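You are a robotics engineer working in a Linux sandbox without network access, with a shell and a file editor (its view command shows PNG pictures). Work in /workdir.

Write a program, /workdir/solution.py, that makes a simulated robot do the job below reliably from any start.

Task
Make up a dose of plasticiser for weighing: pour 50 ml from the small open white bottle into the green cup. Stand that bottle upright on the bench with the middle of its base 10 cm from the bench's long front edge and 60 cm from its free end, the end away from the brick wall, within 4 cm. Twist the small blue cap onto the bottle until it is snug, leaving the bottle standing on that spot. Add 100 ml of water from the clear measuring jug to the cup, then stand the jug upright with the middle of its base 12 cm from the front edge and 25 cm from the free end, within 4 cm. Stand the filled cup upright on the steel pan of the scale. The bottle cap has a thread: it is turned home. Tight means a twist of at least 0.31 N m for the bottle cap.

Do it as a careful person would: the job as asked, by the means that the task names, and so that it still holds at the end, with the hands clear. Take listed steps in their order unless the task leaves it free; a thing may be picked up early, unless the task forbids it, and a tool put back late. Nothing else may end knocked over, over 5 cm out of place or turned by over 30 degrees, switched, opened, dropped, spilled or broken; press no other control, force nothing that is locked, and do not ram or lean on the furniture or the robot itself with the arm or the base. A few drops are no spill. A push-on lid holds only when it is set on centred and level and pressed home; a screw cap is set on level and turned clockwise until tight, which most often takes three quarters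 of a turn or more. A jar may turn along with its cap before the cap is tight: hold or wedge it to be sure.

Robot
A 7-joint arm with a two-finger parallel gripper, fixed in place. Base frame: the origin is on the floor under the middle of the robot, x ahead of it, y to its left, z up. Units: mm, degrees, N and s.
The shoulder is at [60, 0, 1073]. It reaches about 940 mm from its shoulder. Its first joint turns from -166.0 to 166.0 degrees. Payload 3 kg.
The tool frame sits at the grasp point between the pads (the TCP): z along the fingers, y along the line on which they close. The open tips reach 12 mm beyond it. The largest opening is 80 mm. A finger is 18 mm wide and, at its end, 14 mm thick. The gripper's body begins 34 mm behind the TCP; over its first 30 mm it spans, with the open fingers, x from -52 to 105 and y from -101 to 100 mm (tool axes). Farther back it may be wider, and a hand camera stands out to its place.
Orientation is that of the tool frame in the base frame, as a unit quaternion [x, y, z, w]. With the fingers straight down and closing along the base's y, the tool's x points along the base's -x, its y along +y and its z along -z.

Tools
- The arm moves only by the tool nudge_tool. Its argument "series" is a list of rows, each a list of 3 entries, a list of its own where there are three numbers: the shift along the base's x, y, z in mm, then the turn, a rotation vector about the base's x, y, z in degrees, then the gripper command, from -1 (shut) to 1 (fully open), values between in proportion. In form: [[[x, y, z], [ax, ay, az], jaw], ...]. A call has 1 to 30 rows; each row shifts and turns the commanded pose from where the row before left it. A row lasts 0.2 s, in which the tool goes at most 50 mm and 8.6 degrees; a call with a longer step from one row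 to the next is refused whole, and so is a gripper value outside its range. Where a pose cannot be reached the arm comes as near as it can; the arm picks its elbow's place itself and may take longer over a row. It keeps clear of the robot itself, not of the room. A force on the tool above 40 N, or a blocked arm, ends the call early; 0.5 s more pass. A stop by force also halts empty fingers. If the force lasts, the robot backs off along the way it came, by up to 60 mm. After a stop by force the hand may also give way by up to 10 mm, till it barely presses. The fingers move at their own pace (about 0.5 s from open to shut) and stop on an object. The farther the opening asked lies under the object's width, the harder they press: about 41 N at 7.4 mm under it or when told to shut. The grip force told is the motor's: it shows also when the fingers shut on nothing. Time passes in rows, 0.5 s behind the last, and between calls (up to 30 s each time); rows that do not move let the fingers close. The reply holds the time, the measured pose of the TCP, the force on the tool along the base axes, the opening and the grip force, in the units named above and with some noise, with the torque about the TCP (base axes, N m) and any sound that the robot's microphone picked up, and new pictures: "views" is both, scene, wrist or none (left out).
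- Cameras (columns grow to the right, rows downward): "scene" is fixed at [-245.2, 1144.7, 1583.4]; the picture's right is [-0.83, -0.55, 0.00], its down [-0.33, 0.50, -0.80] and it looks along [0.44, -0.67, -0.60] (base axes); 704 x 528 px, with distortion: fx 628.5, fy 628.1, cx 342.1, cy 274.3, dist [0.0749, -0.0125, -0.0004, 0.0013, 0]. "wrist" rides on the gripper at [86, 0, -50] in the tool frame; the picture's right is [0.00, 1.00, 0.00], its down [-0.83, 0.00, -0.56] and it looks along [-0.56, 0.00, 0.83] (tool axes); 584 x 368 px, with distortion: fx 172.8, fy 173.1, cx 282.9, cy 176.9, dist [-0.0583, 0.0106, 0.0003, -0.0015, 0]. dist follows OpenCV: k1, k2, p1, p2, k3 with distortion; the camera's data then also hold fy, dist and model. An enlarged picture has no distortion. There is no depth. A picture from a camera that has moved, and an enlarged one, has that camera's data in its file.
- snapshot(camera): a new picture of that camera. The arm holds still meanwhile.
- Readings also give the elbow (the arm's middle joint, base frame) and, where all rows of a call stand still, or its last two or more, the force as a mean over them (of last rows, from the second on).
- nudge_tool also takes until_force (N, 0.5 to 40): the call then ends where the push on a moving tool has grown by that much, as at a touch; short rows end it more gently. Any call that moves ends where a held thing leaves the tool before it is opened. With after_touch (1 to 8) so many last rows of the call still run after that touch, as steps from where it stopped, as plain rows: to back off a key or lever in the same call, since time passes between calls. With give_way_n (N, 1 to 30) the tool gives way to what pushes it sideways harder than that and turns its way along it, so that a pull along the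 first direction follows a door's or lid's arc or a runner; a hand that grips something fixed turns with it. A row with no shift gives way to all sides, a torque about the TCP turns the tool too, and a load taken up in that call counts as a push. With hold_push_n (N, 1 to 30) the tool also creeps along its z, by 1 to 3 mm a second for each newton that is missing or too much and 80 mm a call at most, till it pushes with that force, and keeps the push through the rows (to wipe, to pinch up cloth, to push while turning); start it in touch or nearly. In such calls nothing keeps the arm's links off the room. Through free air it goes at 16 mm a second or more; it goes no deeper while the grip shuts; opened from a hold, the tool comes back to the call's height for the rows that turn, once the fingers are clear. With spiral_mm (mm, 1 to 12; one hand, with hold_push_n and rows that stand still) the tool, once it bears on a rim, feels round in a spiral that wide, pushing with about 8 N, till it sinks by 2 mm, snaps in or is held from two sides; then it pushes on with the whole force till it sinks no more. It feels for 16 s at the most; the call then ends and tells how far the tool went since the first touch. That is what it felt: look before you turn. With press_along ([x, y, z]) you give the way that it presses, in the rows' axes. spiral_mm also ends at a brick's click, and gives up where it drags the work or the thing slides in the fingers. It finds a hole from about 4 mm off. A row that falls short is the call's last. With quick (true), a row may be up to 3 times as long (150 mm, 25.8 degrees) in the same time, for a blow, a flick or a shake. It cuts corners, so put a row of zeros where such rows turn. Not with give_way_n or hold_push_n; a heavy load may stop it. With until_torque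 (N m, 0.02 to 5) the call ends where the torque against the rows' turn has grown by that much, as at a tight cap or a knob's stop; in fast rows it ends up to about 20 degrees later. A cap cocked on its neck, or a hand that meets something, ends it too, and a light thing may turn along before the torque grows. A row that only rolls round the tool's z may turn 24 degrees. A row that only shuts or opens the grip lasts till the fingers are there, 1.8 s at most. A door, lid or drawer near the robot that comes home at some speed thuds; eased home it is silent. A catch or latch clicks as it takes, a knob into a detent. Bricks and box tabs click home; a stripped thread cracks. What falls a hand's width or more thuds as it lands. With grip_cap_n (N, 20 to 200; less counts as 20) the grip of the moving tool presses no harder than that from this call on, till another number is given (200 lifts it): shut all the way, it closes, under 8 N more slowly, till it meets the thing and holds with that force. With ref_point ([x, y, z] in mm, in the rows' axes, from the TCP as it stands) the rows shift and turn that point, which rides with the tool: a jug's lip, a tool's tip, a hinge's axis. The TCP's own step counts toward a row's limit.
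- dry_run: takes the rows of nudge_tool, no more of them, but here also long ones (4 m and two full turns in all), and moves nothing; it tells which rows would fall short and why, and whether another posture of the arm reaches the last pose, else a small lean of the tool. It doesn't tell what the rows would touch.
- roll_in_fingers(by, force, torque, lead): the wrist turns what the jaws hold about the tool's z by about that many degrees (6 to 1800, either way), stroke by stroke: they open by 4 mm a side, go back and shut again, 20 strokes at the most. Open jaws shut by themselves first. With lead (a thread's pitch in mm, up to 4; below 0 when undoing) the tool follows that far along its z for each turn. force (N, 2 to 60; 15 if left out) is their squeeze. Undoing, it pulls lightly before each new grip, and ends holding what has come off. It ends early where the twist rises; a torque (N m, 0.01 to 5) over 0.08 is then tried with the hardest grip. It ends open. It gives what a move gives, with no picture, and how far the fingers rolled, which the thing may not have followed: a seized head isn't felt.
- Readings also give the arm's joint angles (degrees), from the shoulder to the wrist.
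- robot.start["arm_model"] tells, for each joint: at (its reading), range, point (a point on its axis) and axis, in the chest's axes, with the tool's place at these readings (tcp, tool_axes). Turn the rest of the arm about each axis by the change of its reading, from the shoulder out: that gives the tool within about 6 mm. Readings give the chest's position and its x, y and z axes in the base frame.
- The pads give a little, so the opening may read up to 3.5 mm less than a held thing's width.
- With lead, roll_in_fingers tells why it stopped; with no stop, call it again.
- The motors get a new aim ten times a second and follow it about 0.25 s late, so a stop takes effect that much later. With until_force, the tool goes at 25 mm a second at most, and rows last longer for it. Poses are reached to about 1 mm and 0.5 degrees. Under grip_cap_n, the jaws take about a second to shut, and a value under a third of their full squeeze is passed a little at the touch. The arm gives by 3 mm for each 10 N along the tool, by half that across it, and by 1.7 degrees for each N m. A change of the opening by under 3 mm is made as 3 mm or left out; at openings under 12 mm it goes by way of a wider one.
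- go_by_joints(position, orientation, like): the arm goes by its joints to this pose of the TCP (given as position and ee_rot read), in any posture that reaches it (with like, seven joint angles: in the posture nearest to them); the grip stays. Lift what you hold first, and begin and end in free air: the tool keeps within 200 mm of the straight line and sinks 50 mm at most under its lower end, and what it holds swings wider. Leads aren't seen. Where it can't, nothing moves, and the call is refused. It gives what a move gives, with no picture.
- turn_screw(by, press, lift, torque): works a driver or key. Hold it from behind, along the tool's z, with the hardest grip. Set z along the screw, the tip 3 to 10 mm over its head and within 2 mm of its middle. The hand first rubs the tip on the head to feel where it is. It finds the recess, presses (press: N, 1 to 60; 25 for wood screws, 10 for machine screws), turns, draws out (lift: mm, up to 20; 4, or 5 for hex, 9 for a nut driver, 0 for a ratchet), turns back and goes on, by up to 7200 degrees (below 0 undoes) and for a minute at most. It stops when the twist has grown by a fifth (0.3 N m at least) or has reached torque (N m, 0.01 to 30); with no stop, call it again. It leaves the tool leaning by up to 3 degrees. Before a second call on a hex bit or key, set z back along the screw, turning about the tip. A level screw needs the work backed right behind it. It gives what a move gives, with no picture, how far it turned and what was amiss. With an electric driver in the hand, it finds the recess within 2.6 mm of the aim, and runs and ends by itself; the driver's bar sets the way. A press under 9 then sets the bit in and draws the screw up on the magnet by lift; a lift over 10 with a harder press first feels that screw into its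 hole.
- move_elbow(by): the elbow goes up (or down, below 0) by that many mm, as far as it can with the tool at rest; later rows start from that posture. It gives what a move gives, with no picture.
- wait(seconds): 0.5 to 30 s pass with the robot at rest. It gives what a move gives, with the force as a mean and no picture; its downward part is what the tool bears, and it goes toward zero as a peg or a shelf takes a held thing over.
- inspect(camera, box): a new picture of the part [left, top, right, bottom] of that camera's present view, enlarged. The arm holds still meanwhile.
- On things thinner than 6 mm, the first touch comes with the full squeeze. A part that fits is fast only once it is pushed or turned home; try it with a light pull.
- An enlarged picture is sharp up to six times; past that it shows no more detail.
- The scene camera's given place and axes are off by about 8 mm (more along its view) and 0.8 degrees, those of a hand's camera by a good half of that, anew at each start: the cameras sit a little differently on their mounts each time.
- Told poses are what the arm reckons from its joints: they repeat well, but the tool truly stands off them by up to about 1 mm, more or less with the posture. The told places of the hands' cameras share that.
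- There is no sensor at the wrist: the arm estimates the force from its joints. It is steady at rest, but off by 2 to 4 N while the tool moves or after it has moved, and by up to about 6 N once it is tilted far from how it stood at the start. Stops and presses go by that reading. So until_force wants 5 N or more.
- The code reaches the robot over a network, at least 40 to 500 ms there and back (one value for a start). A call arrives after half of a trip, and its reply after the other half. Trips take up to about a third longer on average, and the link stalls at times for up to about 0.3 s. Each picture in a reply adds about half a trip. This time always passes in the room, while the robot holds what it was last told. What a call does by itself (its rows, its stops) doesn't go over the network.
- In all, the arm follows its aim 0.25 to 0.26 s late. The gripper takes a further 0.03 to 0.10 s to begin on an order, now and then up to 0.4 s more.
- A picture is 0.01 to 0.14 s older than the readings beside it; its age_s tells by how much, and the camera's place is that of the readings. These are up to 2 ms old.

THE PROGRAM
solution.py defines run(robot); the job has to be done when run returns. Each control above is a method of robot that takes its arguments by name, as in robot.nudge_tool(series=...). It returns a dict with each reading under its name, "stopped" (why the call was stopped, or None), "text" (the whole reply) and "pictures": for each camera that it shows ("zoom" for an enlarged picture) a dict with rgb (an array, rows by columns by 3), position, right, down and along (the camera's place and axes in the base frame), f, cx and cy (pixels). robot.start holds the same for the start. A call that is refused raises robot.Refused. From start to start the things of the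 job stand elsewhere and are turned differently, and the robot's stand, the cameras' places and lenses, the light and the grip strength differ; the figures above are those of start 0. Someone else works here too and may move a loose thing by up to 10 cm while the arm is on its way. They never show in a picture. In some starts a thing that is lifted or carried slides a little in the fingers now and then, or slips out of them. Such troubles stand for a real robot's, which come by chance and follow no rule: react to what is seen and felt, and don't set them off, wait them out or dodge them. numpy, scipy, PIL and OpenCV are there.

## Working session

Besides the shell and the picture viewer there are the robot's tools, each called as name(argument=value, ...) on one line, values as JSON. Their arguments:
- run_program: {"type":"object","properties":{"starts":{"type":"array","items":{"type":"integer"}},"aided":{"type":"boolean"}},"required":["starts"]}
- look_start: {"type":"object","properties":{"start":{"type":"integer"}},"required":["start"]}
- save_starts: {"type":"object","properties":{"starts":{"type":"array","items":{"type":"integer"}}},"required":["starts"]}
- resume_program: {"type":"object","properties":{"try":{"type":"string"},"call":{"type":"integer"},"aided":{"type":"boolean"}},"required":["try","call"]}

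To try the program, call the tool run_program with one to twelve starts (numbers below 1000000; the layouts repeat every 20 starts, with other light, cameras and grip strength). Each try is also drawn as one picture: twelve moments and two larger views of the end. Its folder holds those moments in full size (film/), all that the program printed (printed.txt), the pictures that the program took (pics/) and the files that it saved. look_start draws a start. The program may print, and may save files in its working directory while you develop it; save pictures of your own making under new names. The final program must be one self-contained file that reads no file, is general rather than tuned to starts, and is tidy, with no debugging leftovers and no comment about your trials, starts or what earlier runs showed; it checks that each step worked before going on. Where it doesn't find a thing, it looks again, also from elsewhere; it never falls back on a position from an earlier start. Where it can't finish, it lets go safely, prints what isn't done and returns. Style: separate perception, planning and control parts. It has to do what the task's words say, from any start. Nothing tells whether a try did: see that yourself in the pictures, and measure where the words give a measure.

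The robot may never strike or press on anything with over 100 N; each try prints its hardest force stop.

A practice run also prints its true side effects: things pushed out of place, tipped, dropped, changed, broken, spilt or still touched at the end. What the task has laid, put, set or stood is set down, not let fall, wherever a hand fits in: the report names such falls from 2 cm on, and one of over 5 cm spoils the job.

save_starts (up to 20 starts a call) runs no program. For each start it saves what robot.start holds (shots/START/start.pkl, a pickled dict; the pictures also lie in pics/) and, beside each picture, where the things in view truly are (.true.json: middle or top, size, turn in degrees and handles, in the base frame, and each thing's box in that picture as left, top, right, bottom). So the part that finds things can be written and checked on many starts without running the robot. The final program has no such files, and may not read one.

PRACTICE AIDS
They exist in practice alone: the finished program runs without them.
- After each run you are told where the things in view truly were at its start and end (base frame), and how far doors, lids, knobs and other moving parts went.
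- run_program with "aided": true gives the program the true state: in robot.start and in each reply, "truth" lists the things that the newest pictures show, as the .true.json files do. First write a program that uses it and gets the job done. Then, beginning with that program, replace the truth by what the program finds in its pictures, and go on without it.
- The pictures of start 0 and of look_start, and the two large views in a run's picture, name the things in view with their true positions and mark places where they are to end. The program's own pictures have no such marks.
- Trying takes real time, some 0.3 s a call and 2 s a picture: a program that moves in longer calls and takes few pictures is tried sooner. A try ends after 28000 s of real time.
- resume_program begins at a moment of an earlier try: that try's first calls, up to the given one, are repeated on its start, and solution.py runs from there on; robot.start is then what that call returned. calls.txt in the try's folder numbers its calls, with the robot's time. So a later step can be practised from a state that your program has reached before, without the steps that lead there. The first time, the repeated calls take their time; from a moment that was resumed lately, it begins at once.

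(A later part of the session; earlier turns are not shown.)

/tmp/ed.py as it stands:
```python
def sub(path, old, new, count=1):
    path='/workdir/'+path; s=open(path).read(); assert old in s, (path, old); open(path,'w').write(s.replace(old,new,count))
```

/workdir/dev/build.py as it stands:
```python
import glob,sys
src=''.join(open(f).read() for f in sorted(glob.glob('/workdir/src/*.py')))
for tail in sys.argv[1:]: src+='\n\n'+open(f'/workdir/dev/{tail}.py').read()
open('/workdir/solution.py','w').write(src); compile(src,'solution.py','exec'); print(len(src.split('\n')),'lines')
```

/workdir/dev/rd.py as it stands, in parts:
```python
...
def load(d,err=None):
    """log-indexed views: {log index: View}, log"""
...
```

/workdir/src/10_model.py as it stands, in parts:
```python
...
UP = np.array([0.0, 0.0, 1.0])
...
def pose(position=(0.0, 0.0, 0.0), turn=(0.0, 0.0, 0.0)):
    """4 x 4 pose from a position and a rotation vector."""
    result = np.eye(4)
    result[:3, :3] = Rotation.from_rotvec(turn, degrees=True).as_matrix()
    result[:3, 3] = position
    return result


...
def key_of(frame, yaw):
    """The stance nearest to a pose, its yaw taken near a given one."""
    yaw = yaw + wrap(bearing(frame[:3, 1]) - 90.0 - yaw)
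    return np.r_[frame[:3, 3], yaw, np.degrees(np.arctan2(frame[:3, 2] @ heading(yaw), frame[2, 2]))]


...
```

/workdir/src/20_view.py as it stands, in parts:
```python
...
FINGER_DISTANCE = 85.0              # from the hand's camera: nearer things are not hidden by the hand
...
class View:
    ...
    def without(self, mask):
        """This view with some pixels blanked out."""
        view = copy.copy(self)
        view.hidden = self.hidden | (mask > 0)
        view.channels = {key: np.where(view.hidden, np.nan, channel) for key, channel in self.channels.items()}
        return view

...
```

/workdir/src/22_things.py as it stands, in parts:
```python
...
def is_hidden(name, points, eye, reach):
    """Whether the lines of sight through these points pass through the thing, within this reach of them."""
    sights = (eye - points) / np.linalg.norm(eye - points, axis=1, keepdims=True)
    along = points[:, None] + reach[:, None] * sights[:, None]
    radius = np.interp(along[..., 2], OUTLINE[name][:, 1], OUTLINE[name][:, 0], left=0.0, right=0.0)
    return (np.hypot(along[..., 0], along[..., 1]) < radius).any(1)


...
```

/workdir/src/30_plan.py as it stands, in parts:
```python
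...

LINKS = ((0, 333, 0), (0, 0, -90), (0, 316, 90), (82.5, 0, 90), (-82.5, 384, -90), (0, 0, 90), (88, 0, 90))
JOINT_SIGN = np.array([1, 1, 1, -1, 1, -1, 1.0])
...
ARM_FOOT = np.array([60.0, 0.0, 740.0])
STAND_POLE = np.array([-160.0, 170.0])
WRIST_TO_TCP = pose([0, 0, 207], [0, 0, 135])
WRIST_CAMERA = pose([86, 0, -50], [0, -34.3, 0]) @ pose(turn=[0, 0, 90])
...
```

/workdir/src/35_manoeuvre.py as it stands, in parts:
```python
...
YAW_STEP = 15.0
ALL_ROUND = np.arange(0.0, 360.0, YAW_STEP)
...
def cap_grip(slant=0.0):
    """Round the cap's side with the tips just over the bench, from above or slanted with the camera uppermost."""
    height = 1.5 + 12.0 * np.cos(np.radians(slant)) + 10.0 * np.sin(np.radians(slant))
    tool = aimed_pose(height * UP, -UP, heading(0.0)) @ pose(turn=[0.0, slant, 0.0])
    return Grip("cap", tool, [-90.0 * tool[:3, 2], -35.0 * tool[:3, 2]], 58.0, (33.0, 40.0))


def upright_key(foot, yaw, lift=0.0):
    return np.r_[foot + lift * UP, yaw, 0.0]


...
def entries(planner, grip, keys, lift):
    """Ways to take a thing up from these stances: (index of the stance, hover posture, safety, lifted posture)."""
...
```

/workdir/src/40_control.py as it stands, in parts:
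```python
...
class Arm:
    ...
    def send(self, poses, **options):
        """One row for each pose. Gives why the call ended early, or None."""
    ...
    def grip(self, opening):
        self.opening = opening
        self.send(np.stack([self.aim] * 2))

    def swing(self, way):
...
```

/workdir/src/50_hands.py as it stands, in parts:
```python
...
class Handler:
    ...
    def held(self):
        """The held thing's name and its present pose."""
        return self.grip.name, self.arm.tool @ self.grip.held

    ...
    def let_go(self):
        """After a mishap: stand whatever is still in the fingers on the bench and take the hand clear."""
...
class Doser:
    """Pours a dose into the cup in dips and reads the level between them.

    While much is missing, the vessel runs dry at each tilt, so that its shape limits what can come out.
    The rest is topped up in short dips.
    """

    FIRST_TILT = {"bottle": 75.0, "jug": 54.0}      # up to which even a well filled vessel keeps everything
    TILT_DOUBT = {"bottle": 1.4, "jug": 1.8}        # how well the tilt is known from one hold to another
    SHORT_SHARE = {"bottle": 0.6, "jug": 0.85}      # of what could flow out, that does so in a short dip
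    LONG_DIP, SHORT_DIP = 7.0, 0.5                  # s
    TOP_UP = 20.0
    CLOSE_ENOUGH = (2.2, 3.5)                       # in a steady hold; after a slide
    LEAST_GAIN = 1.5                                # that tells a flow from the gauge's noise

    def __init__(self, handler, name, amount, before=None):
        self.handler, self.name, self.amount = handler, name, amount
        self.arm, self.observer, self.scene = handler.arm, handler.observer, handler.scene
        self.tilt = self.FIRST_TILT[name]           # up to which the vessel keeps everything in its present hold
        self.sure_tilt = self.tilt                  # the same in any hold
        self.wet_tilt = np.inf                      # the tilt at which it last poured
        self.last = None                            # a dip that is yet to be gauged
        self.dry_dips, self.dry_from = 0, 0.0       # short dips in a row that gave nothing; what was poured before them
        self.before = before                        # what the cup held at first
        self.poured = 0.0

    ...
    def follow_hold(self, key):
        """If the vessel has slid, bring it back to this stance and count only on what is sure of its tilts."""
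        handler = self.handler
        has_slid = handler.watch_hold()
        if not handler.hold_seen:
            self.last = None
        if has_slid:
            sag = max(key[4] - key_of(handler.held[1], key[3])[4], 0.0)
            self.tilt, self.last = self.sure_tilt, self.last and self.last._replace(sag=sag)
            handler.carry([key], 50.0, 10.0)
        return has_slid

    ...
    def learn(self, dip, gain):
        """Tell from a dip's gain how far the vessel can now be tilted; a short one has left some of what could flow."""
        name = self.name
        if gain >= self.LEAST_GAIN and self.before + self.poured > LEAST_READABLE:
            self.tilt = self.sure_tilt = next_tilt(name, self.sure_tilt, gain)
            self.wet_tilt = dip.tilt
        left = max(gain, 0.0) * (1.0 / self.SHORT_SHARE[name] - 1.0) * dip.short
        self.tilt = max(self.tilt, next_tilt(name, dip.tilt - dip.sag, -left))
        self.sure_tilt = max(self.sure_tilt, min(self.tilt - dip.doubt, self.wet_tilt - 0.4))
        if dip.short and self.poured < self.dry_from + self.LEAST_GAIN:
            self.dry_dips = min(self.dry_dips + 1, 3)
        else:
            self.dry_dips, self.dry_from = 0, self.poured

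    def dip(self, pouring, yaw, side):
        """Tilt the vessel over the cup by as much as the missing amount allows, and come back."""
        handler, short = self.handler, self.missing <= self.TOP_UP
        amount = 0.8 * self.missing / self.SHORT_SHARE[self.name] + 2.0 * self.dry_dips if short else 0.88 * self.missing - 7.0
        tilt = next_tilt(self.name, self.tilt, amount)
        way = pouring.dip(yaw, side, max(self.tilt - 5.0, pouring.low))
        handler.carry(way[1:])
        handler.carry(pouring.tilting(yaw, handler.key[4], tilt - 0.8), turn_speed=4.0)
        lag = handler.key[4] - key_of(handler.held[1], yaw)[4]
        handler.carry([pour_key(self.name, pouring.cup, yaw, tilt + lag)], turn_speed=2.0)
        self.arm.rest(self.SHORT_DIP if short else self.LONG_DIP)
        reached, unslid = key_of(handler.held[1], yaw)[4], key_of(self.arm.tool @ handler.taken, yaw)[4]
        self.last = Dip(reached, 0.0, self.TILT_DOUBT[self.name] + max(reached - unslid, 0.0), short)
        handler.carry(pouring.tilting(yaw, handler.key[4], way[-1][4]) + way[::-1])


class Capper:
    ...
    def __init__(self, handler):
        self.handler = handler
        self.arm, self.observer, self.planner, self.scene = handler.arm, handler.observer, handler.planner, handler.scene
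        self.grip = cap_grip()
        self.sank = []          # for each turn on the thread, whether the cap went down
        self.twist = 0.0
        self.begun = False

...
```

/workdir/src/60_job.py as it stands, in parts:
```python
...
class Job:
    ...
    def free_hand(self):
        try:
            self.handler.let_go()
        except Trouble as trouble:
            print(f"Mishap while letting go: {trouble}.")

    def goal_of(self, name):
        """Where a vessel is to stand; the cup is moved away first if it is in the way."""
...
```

```bash
cd /workdir; cat > /tmp/e4.py <<'EOF'
import sys; sys.path.insert(0,'/tmp')
from ed import sub
f='src/50_hands.py'
sub(f,'''        self.dry_dips, self.dry_from = 0, 0.0       # short dips in a row that gave nothing; what was poured before them
''','''        self.dry = False                            # whether the last dip was a short one that gave nothing
''')
sub(f,'''        if dip.short and self.poured < self.dry_from + self.LEAST_GAIN:
            self.dry_dips = min(self.dry_dips + 1, 3)
        else:
            self.dry_dips, self.dry_from = 0, self.poured
''','''        self.dry = dip.short and gain < self.LEAST_GAIN

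    def allowance(self):
        """How much the next dip may set free, and whether it is to be a short one."""
        if self.missing > self.TOP_UP:
            return 0.88 * self.missing - 7.0, False
        return self.missing + 3.5 if self.dry else 0.8 * self.missing / self.SHORT_SHARE[self.name], True
''')
sub(f,'''        handler, short = self.handler, self.missing <= self.TOP_UP
        amount = 0.8 * self.missing / self.SHORT_SHARE[self.name] + 2.0 * self.dry_dips if short else 0.88 * self.missing - 7.0
''','''        handler, (amount, short) = self.handler, self.allowance()
''')
sub(f,'''            sag = max(key[4] - key_of(handler.held[1], key[3])[4], 0.0)
''','''            sag = max(key[4] - key_of(handler.held[1], key[3])[4], 0.0) + self.SAG_DOUBT
''')
sub(f,'''    SHORT_SHARE =''','''    SAG_DOUBT = 0.3                                 # how well it is known what a slide has taken off the tilt
    SHORT_SHARE =''')
EOF
python3 /tmp/e4.py; python3 - <<'EOF'
import pickle,numpy as np
np.set_printoptions(precision=1,suppress=True,linewidth=200)
for s in (92,96,93,88,87):
  import glob
  d=glob.glob(f'runs/04*_start{s}')[0]
  L=pickle.load(open(d+'/log.pkl','rb'))
  for i,(n,k,r) in enumerate(L):
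    if r.get('stopped') and 'limit' in r['stopped']:
        print(d)
        for j in range(i-2,i+3):
            n,k,r=L[j]
            if 'position' in r: print('  ',j,n[:6],{a:b for a,b in k.items() if a=='until_force'},len(k.get('series',[])),np.sum([x[0] for x in k.get('series',[])],0),np.array(r['position']),np.array(r['force']),r['finger_gap'],(r['stopped'] or '')[:70])
EOF
grep STEP runs/041_start96/notes.txt
```

```text
runs/041_start92
   303 nudge_ {} 10 [-35.4 104.3 -65. ] [ 163.9  789.2 1048.1] [ 0.4 -1.  -0.1] 3.1 
   304 nudge_ {} 1 [ 0.  0. -5.] [ 164.4  789.5 1042.9] [ 0.1 -1.1 -1.7] 3.1 
   305 nudge_ {'until_force': 8.0} 30 [  0.   0. -45.] [ 163.7  789.7 1020. ] [ 0.8 -1.2 -1.4] 3.1 stopped in row 17: the force on the tool passed its limit at 40 N (the
   306 nudge_ {} 2 [0. 0. 0.] [ 163.5  789.7 1020.5] [ 0.5 -0.8  0.4] 30.3 
   307 nudge_ {} 8 [-22.5 -38.9  98.9] [ 141.5  750.7 1119.1] [ 1.  -1.3  0.1] 30.3 
runs/041_start96
   296 nudge_ {} 10 [-35.6 104.  -65. ] [ 124.7  783.3 1048.7] [-0.1 -0.7 -2. ] 3.3 
   297 nudge_ {} 1 [ 0.  0. -5.] [ 124.2  782.9 1043.1] [ 0.  -0.3 -1.6] 3.3 
   298 nudge_ {'until_force': 8.0} 30 [  0.   0. -45.] [ 124.7  782.7 1020.1] [-1.   0.6 -2.6] 3.3 stopped in row 18: the force on the tool passed its limit at 40 N (the
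   299 nudge_ {} 2 [0. 0. 0.] [ 124.1  782.3 1019.4] [-1.6 -0.2  0.5] 4.4 stopped in row 1: the force on the tool passed its limit at 40 N (the 
   300 nudge_ {} 8 [-11.6 -43.4  98.9] [ 113.3  739.5 1118. ] [-1.3 -0.4 -1.7] 29.7 
runs/041_start96
   297 nudge_ {} 1 [ 0.  0. -5.] [ 124.2  782.9 1043.1] [ 0.  -0.3 -1.6] 3.3 
   298 nudge_ {'until_force': 8.0} 30 [  0.   0. -45.] [ 124.7  782.7 1020.1] [-1.   0.6 -2.6] 3.3 stopped in row 18: the force on the tool passed its limit at 40 N (the
   299 nudge_ {} 2 [0. 0. 0.] [ 124.1  782.3 1019.4] [-1.6 -0.2  0.5] 4.4 stopped in row 1: the force on the tool passed its limit at 40 N (the 
   300 nudge_ {} 8 [-11.6 -43.4  98.9] [ 113.3  739.5 1118. ] [-1.3 -0.4 -1.7] 29.7 
   301 go_by_ {} 0 0.0 [ 125.8  766.9 1172.1] [-1.7  0.9 -0.8] 29.7 
runs/041_start93
   190 nudge_ {} 2 [0. 0. 0.] [ 407.4  408.7 1009.7] [ 0.7  0.1 29.8] 37.1 
   191 nudge_ {} 5 [ 0.   0.  -2.7] [ 407.4  408.8 1009.7] [ 0.1 -1.9 36. ] 37.1 
   192 nudge_ {} 5 [ 0.   0.  -0.4] [ 408.5  409.2 1009.9] [ 1.4 -3.1  2.1] 37.1 stopped in row 2: the force on the tool passed its limit at 42 N (the 
   193 nudge_ {} 1 [0.  0.  2.5] [ 408.   409.6 1012. ] [ 0.6 -1.4 -1.7] 37.1 
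   194 nudge_ {} 2 [0. 0. 0.] [ 408.2  409.5 1011.9] [ 0.6 -1.4 -0.6] 58.0 
runs/041_start93
   332 nudge_ {} 10 [-35.4  98.7 -65. ] [ 113.8  792.1 1048.2] [-0.1 -0.3 -2.8] 3.1 
   333 nudge_ {} 1 [ 0.  0. -5.] [ 113.6  792.3 1043.8] [-0.2  0.5 -2.9] 3.1 
   334 nudge_ {'until_force': 8.0} 30 [  0.   0. -45.] [ 113.2  791.9 1020.4] [ 0.2 -0.3 -2.2] 3.2 stopped in row 18: the force on the tool passed its limit at 40 N (the
   335 nudge_ {} 2 [0. 0. 0.] [ 113.6  792.1 1020.8] [-0.2 -0.9 -2.4] 30.2 
   336 nudge_ {} 8 [-22.5 -38.9  98.9] [  90.4  752.5 1119.7] [ 0.3 -0.3 -2. ] 30.2 
runs/040_start88
   374 nudge_ {} 10 [-34.7  99.1 -65. ] [ 129.2  790.3 1048. ] [-0.4 -0.3 -3.3] 2.1 
   375 nudge_ {} 1 [ 0.  0. -5.] [ 129.5  789.8 1043.8] [-0.9  0.2 -1.3] 2.1 
   376 nudge_ {'until_force': 8.0} 30 [  0.   0. -45.] [ 129.4  789.3 1021.4] [-1.2 -0.5 -2.5] 2.1 stopped in row 17: the force on the tool passed its limit at 40 N (the
   377 nudge_ {} 2 [0. 0. 0.] [ 129.3  789.4 1021.7] [-0.9 -0.2  1.8] 30.1 
   378 nudge_ {} 8 [-11.6 -43.4  98.9] [ 117.8  746.1 1120.8] [-1.6  0.5  0.7] 30.1 
runs/040_start87
   511 nudge_ {} 10 [-35.6  99.6 -65. ] [ 174.1  792.4 1048.6] [ 2.5 -0.5 -2. ] 2.8 
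   512 nudge_ {} 1 [ 0.  0. -5.] [ 173.9  792.  1043.9] [ 1.9 -0.5 -1.3] 2.8 
   513 nudge_ {'until_force': 8.0} 30 [  0.   0. -45.] [ 174.2  792.2 1020.8] [ 0.4 -1.8 -1.3] 3.1 stopped in row 17: the force on the tool passed its limit at 40 N (the
   514 nudge_ {} 2 [0. 0. 0.] [ 174.3  791.8 1021.3] [ 1.1 -0.7 -1.4] 30.2 
   515 nudge_ {} 8 [-11.6 -43.4  98.9] [ 162.9  749.  1119.5] [ 0.8  0.4 -1.6] 30.2 
35 STEP None t 40.2
101 STEP 49 ml t 207.6
112 STEP 3 mm off t 229.5
212 STEP 0.32 N m, 9 mm off t 385.4
266 STEP 99 ml t 516.3
277 STEP 3 mm off t 538.7
303 STEP 21 mm from the pan's middle t 587.9
309 STEP bottle 8 mm off, jug 5 mm off t 597.9
```

```bash
cd /workdir; cat > solution.py <<'EOF'
import numpy as np
def run(robot):
    def show(tag,r): print(tag,r['position'],r['force'],r['wrist_torque'],r['finger_gap'],(r['stopped'] or '')[:60],np.round(r['joint angles']).tolist() if tag=='start' else '')
    r=robot.start; show('start',r)
    r=robot.nudge_tool(series=[[[0,0,-2],[0,0,0],-1]]*8,views='both'); show('near',r)
    robot.inspect(camera='wrist',box=[140,90,440,368])
    for i in range(16):
        r=robot.nudge_tool(series=[[[0,0,-0.7],[0,0,0],-1],[[0,0,0],[0,0,0],-1]]); show(i,r)
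        if r['stopped'] or np.linalg.norm(r['force'])>14: print(r['text']); break
    robot.nudge_tool(series=[[[0,0,0],[0,0,0],-1]],views='both')
    r=robot.nudge_tool(series=[[[0,0,0],[0,0,0],-0.25]]*2); show('open',r)
EOF
```

```text
(no output)
```

resume_program(try="041_start96", call=297, aided=true)

```text
start 96: the program ran to its end; ended at 598 s after 20 calls; force stops 0; side effects: none; picture: runs/042_start96/film.png
truly, at the start (base frame, mm): plasticiser bottle middle [533.0, 381.0, 932.0], turned 127.0 degrees; mixing cup middle [280.0, 413.0, 893.0], turned 0.0 degrees; front of the bench top [700.0, 390.0, 850.0], turned 0.0 degrees; measuring jug middle [85.0, 436.0, 922.0], turned -80.0 degrees; bench scale pan top [140.0, 853.0, 955.0], turned 0.0 degrees
truly, at the end (base frame, mm): plasticiser bottle middle [392.0, 362.0, 932.0], turned -127.0 degrees; mixing cup middle [137.0, 828.0, 998.0], turned 149.0 degrees; measuring jug middle [64.0, 382.0, 922.0], turned 7.0 degrees; bench scale middle [140.0, 833.0, 1060.0], turned 0.0 degrees; bench scale tare button middle [200.0, 689.0, 914.0], slid to -0.0 (shut 0.0, open 2.0); scrubbing brush middle [97.0, 593.0, 892.0], turned 2.0 degrees; masonry sponge middle [270.0, 593.0, 873.0]; wire brush middle [-115.0, 708.0, 870.0], turned 93.0 degrees; mortar pump middle [365.0, 935.0, 1054.0], slid to -0.0 (shut 0.0, open 35.0); spray bottle middle [-111.0, 953.0, 985.0], turned 0.0 degrees; mortar dropping middle [400.0, 593.0, 861.0], turned 100.0 degrees
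truly, parts that move: bench scale tare button slides from 0 (shut) to 2 (open) mm: -0 at the start, -0 to -0 on the way, -0 at the end; power isolator turns from -90 (shut) to 0 (open) degrees: 0 at the start, 0 to 0 on the way, 0 at the end; mortar pump slides from 0 (shut) to 35 (open) mm: -0 at the start, -0 to -0 on the way, -0 at the end; belt direction switch turns from -40 (shut) to 40 (open) degrees: 40 at the start, 40 to 40 on the way, 40 at the end; start button slides from 0 (shut) to 5 (open) mm: -0 at the start, -0 to -0 on the way, -0 at the end; stop button slides from 0 (shut) to 5 (open) mm: -0 at the start, -0 to -0 on the way, -0 at the end; belt speed dial turns from -60 (shut) to 60 (open) degrees: 0 at the start, 0 to 0 on the way, 0 at the end; agitator switch turns from -40 (shut) to 40 (open) degrees: -40 at the start, -40 to -40 on the way, -40 at the end
start [124.3, 782.9, 1043.2] [0.0, -0.3, -1.6] [0.0, -0.16, 0.15] 3.3  [57.0, 55.0, 56.0, 59.0, -47.0, 77.0, -63.0]
near [124.8, 782.8, 1027.1] [0.9, -1.2, -1.1] [0.15, -0.07, 0.21] 3.3  
0 [124.7, 782.5, 1026.5] [0.6, -1.2, -1.1] [0.13, -0.13, 0.19] 3.3  
1 [124.7, 782.6, 1025.7] [0.4, -1.5, -1.4] [0.16, -0.1, 0.18] 3.1  
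2 [124.6, 782.6, 1025.7] [0.3, -1.4, -1.3] [0.15, -0.1, 0.17] 3.3  
3 [124.7, 782.5, 1024.9] [0.6, -1.3, -1.4] [0.18, -0.05, 0.16] 3.3  
4 [124.8, 782.8, 1023.8] [-0.2, -1.5, -1.2] [0.19, -0.06, 0.12] 3.3  
5 [125.2, 782.7, 1023.0] [0.0, -1.0, -1.3] [0.13, -0.05, 0.1] 3.1  
6 [125.0, 782.7, 1022.4] [0.0, -1.0, -0.9] [0.11, -0.05, 0.14] 3.3  
7 [125.0, 782.6, 1021.6] [-0.1, -0.9, -0.8] [0.07, -0.07, 0.11] 3.3  
8 [125.0, 782.6, 1020.7] [0.0, -1.0, -0.4] [0.13, -0.04, 0.13] 3.3  
9 [124.9, 782.5, 1020.7] [0.0, -1.0, -0.5] [0.12, -0.04, 0.12] 3.1  
10 [124.9, 782.6, 1020.1] [0.1, -0.8, -0.5] [0.13, -0.04, 0.19] 3.3  
11 [124.8, 782.9, 1019.1] [-1.4, -3.1, 2.4] [0.9, -0.43, 0.09] 3.5  
12 [124.8, 783.1, 1019.4] [0.0, -1.3, 2.1] [0.41, 0.03, 0.12] 3.3  
13 [124.5, 782.8, 1018.7] [-0.5, -1.3, 2.2] [0.16, -0.06, 0.1] 3.7  
14 [124.6, 782.2, 1018.5] [-1.0, -4.9, 5.3] [0.24, -0.18, 0.04] 3.7  
15 [124.6, 782.7, 1018.4] [-0.9, -3.6, 3.1] [0.13, -0.17, 0.08] 4.0  
open [124.3, 782.6, 1016.1] [-0.9, -0.1, -0.1] [0.15, -0.14, 0.21] 30.1
```

```bash
cd /workdir; cat > /tmp/e5.py <<'EOF'
import sys; sys.path.insert(0,'/tmp')
from ed import sub
sub('src/40_control.py','''        self.opening = opening
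        self.send(np.stack([self.aim] * 2))
''','''        """Move the fingers, again if a stop has halted them."""
        self.opening = opening
        for _ in range(3):
            if not self.send(np.stack([self.aim] * 2)):
                return
''')
sub('src/30_plan.py','''LINKS = ((0, 333''','''# The arm's links as (reach, rise, twist), and how the joint readings count.
LINKS = ((0, 333''')
sub('src/30_plan.py','''STAND_POLE = np.array([-160.0, 170.0])
''','''STAND_POLE = np.array([-160.0, 170.0])      # an upright of the robot's stand, to be kept clear of
''')
EOF
python3 /tmp/e5.py; python3 dev/build.py; awk 'length>124{print FILENAME": "FNR": "$0}' src/*.py; grep -n -i -E "#.*(trial|start [0-9]|earlier|debug|todo)|\"\"\".*(trial|debug)|print\(|open\(" solution.py
```

```text
2354 lines
src/20_view.py: 129:         hidden = map_coordinates(self.hidden, places, order=0) & (np.linalg.norm(points - self.eye, axis=-1) > FINGER_DISTANCE)
src/20_view.py: 181:             bend = np.array([[top[0, 1] + top[2, 1] - 2 * top[1, 1], mixed], [mixed, top[1, 0] + top[1, 2] - 2 * top[1, 1]]])
src/22_things.py: 87:     free = ~is_hidden(name, points + 1.5 * outward, eye, np.arange(-200.0, 200.0)) & (facing < 0.85) & (points[:, 2] >= lowest)
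src/24_bench.py: 53:     edges = [line_edge("light", [-wide, y, 0.0], [wide, y, 0.0], [0.0, 1.0, 0.0], 0.25, signed=False) for y in (-deep, deep)]
src/35_manoeuvre.py: 193:         options = list(itertools.product(range(len(keys)), np.arange(-180.0, 181.0, YAW_STEP), range(len(self.grip.gauges))))
src/35_manoeuvre.py: 310:     index, hover, safety, joints = entries(planner.without("bottle"), grip, [upright_key(foot, yaw) for yaw in ALL_ROUND], 1.0)
src/50_hands.py: 202:         ways = np.array([[pose(offset) @ arm.aim for offset in np.r_[np.linspace(0.0 * first, first, 4), np.linspace(first, last, 6)]]
src/50_hands.py: 203:                          for first, last in ((back, back * [1.0, 1.0, 0.0] + np.maximum(rise, back * UP)), (0.3 * rise, rise))])
2274:                print(f"Mishap: {trouble}.")
2285:            print(f"Mishap while letting go: {trouble}.")
2351:            print("Not done: " + "; ".join(title for title, _ in steps[index:]) + ".")
2353:        print(f"Done: {title}" + (f" ({report})." if report else "."))
```

```bash
cd /workdir; cat > /tmp/e6.py <<'EOF'
import sys; sys.path.insert(0,'/tmp')
from ed import sub
sub('src/20_view.py','''        hidden = map_coordinates(self.hidden, places, order=0) & (np.linalg.norm(points - self.eye, axis=-1) > FINGER_DISTANCE)
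''','''        beyond_fingers = np.linalg.norm(points - self.eye, axis=-1) > FINGER_DISTANCE
        hidden = map_coordinates(self.hidden, places, order=0) & beyond_fingers
''')
sub('src/20_view.py','''mixed], [mixed, top[1, 0]''','''mixed],
                             [mixed, top[1, 0]''')
sub('src/22_things.py','''    free = ~is_hidden(name, points + 1.5 * outward, eye, np.arange(-200.0, 200.0)) & (facing < 0.85) & (points[:, 2] >= lowest)
''','''    free = ~is_hidden(name, points + 1.5 * outward, eye, np.arange(-200.0, 200.0))
    free &= (facing < 0.85) & (points[:, 2] >= lowest)
''')
sub('src/24_bench.py','''0.25, signed=False) for y in (-deep, deep)]''','''0.25, signed=False)
             for y in (-deep, deep)]''')
sub('src/35_manoeuvre.py','''        options = list(itertools.product(range(len(keys)), np.arange(-180.0, 181.0, YAW_STEP), range(len(self.grip.gauges))))
        options = [(i, keys[i, 3] + turn, side) for i, turn, side in options]
''','''        options = [(i, keys[i, 3] + turn, side) for i in range(len(keys))
                   for turn in np.arange(-180.0, 181.0, YAW_STEP) for side in range(len(self.grip.gauges))]
''')
sub('src/35_manoeuvre.py','''    grip = cap_grip()
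    index, hover, safety, joints = entries(planner.without("bottle"), grip, [upright_key(foot, yaw) for yaw in ALL_ROUND], 1.0)
''','''    grip, keys = cap_grip(), [upright_key(foot, yaw) for yaw in ALL_ROUND]
    index, hover, safety, joints = entries(planner.without("bottle"), grip, keys, 1.0)
''')
sub('src/50_hands.py','''        ways = np.array([[pose(offset) @ arm.aim for offset in np.r_[np.linspace(0.0 * first, first, 4), np.linspace(first, last, 6)]]
                         for first, last in ((back, back * [1.0, 1.0, 0.0] + np.maximum(rise, back * UP)), (0.3 * rise, rise))])
''','''        corners = ((back, back * [1.0, 1.0, 0.0] + np.maximum(rise, back * UP)), (0.3 * rise, rise))
        offsets = [np.r_[np.linspace(np.zeros(3), first, 4), np.linspace(first, last, 6)] for first, last in corners]
        ways = np.array([[pose(offset) @ arm.aim for offset in each] for each in offsets])
''')
sub('src/60_job.py','''        try:
            self.handler.let_go()
        except Trouble as trouble:
            print(f"Mishap while letting go: {trouble}.")
''','''        for _ in range(3):
            try:
                return self.handler.let_go()
            except Trouble as trouble:
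                print(f"Mishap while letting go: {trouble}.")
''')
EOF
python3 /tmp/e6.py; python3 dev/build.py; cp -r src src_bak8; cp solution.py /tmp/solution_v8.py; sed -n '/^class Doser/,/^class Capper/p' solution.py
```

```text
2360 lines
class Doser:
    """Pours a dose into the cup in dips and reads the level between them.

    While much is missing, the vessel runs dry at each tilt, so that its shape limits what can come out.
    The rest is topped up in short dips.
    """

    FIRST_TILT = {"bottle": 75.0, "jug": 54.0}      # up to which even a well filled vessel keeps everything
    TILT_DOUBT = {"bottle": 1.4, "jug": 1.8}        # how well the tilt is known from one hold to another
    SAG_DOUBT = 0.3                                 # how well it is known what a slide has taken off the tilt
    SHORT_SHARE = {"bottle": 0.6, "jug": 0.85}      # of what could flow out, that does so in a short dip
    LONG_DIP, SHORT_DIP = 7.0, 0.5                  # s
    TOP_UP = 20.0
    CLOSE_ENOUGH = (2.2, 3.5)                       # in a steady hold; after a slide
    LEAST_GAIN = 1.5                                # that tells a flow from the gauge's noise

    def __init__(self, handler, name, amount, before=None):
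        self.handler, self.name, self.amount = handler, name, amount
        self.arm, self.observer, self.scene = handler.arm, handler.observer, handler.scene
        self.tilt = self.FIRST_TILT[name]           # up to which the vessel keeps everything in its present hold
        self.sure_tilt = self.tilt                  # the same in any hold
        self.wet_tilt = np.inf                      # the tilt at which it last poured
        self.last = None                            # a dip that is yet to be gauged
        self.dry = False                            # whether the last dip was a short one that gave nothing
        self.before = before                        # what the cup held at first
        self.poured = 0.0

    @property
    def missing(self):
        return self.amount - self.poured

    def pour(self, goal):
        """With the vessel in the hand, pour until the dose is in the cup."""
        handler = self.handler
        pouring, course = Pouring(handler.planner, handler.grip, goal), None
        self.tilt, self.last = self.sure_tilt, None
        handler.lift(handler.grip.height)
        for _ in range(40):
            if course is None:
                course = self.go_to_gauge(pouring)
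            has_slid = self.follow_hold(pouring.gauge_key(*course))
            if not self.gauge():
                course = None
            elif self.missing < self.CLOSE_ENOUGH[has_slid]:
                return
            elif self.tilt > pouring.high - 1.0:
                raise Trouble(f"the {self.name} has run empty after {self.poured:.0f} ml")
            else:
                handler.demand_firm_hold()
                self.dip(pouring, *course)
        raise Trouble(f"only {self.poured:.0f} ml have come out of the {self.name}")

    def follow_hold(self, key):
        """If the vessel has slid, bring it back to this stance and count only on what is sure of its tilts."""
        handler = self.handler
        has_slid = handler.watch_hold()
        if not handler.hold_seen:
            self.last = None
        if has_slid:
            sag = max(key[4] - key_of(handler.held[1], key[3])[4], 0.0) + self.SAG_DOUBT
            self.tilt, self.last = self.sure_tilt, self.last and self.last._replace(sag=sag)
            handler.carry([key], 50.0, 10.0)
        return has_slid

    def go_to_gauge(self, pouring):
        """Choose the heading to pour in and go where the camera looks into the cup: (yaw, side)."""
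        merit, _, yaw, side = pouring.headings(self.arm.joints[None], self.handler.key[None])
        if merit < 0.0:
            raise Trouble(f"there is no room to pour from the {self.name}")
        self.handler.carry(pouring.to_gauge(self.handler.key, yaw, side)[1:])
        return yaw, side

    def gauge(self):
        """Read how much has been poured. If the cup has been moved, find it again instead and say no."""
        handler, cup = self.handler, self.scene.foot["cup"]
        view = self.observer.confirm("cup", cup, reach=12.0, held=handler.held)
        if view is None:
            if not self.observer.spot("cup", held=handler.held):
                aside = handler.key + np.r_[90.0 * heading(bearing(handler.key[:3] - cup)) + 40.0 * UP, 0.0, 0.0]
                if handler.grip.rate(handler.planner, self.arm.joints, [[handler.key, aside]])[0][0] > 0.0:
                    handler.carry([aside])
                if not self.observer.spot("cup", held=handler.held):
                    raise Trouble("the cup is no longer in view")
            return False
        level = read_level(view, self.scene.foot["cup"])
        if level is None or cup_volume(level) < (self.before or 0.0) + self.poured - 18.0:
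            raise Trouble("the level in the cup is not to be seen")
        self.note(cup_volume(level))
        return True

    def note(self, volume):
        """Take in what the cup holds, which cannot fall much."""
        if self.before is None:
            self.before = volume
        gain = max(volume - self.before - self.poured, -2.0)
        self.poured += gain
        if self.last is not None:
            self.learn(self.last, gain)
            self.last = None

    def learn(self, dip, gain):
        """Tell from a dip's gain how far the vessel can now be tilted; a short one has left some of what could flow."""
        name = self.name
        if gain >= self.LEAST_GAIN and self.before + self.poured > LEAST_READABLE:
            self.tilt = self.sure_tilt = next_tilt(name, self.sure_tilt, gain)
            self.wet_tilt = dip.tilt
        left = max(gain, 0.0) * (1.0 / self.SHORT_SHARE[name] - 1.0) * dip.short
        self.tilt = max(self.tilt, next_tilt(name, dip.tilt - dip.sag, -left))
        self.sure_tilt = max(self.sure_tilt, min(self.tilt - dip.doubt, self.wet_tilt - 0.4))
        self.dry = dip.short and gain < self.LEAST_GAIN

    def allowance(self):
        """How much the next dip may set free, and whether it is to be a short one."""
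        if self.missing > self.TOP_UP:
            return 0.88 * self.missing - 7.0, False
        return self.missing + 3.5 if self.dry else 0.8 * self.missing / self.SHORT_SHARE[self.name], True

    def dip(self, pouring, yaw, side):
        """Tilt the vessel over the cup by as much as the missing amount allows, and come back."""
        handler, (amount, short) = self.handler, self.allowance()
        tilt = next_tilt(self.name, self.tilt, amount)
        way = pouring.dip(yaw, side, max(self.tilt - 5.0, pouring.low))
        handler.carry(way[1:])
        handler.carry(pouring.tilting(yaw, handler.key[4], tilt - 0.8), turn_speed=4.0)
        lag = handler.key[4] - key_of(handler.held[1], yaw)[4]
        handler.carry([pour_key(self.name, pouring.cup, yaw, tilt + lag)], turn_speed=2.0)
        self.arm.rest(self.SHORT_DIP if short else self.LONG_DIP)
        reached, unslid = key_of(handler.held[1], yaw)[4], key_of(self.arm.tool @ handler.taken, yaw)[4]
        self.last = Dip(reached, 0.0, self.TILT_DOUBT[self.name] + max(reached - unslid, 0.0), short)
        handler.carry(pouring.tilting(yaw, handler.key[4], way[-1][4]) + way[::-1])


class Capper:
```

```bash
cd /workdir && wc -l solution.py && diff solution.py /tmp/solution_v8.py && python3 -c "import ast;ast.parse(open('solution.py').read());print('ok')" && python3 -m pyflakes solution.py; ls runs | tail -5; cat dev/verify.py; cat dev/ends.py
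```

```text
2359 solution.py
ok
041_start95
041_start96
041_start97
041_start98
042_start96
"""Spots against the truth from a run's printed result: verify.py 'front x y yaw' 'bottle x y' 'jug x y turned' 'cup x y' 'pan x y'"""
import sys,re,numpy as np
def h(a): return np.array([np.cos(np.radians(a)),np.sin(np.radians(a))])
def check(front,bottle,jug,cup,pan):
    u,v=h(front[2]),h(front[2]+90); c=np.array(front[:2])-900*u-130*v
    loc=lambda p: np.array([(np.array(p)-c)@u,(np.array(p)-c)@v])
    return dict(bottle=(loc(bottle)-[600,100]).round(),jug=(loc(np.array(jug[:2])-14.3*h(jug[2]))-[250,120]).round(),cup=(loc(cup)-loc(pan)).round())
import sys,glob
from PIL import Image, ImageDraw
ds=sys.argv[1:]; W,H=533,400; cols=3
o=Image.new('RGB',(cols*W,((len(ds)+cols-1)//cols)*H))
for i,d in enumerate(ds):
    im=Image.open(d+'/film.png').convert('RGB').crop((53,600,586,1000)); ImageDraw.Draw(im).text((4,4),d,fill=(255,255,255)); o.paste(im,((i%cols)*W,(i//cols)*H))
o.save('/tmp/m.png')
python3.13: No module named pyflakes
```

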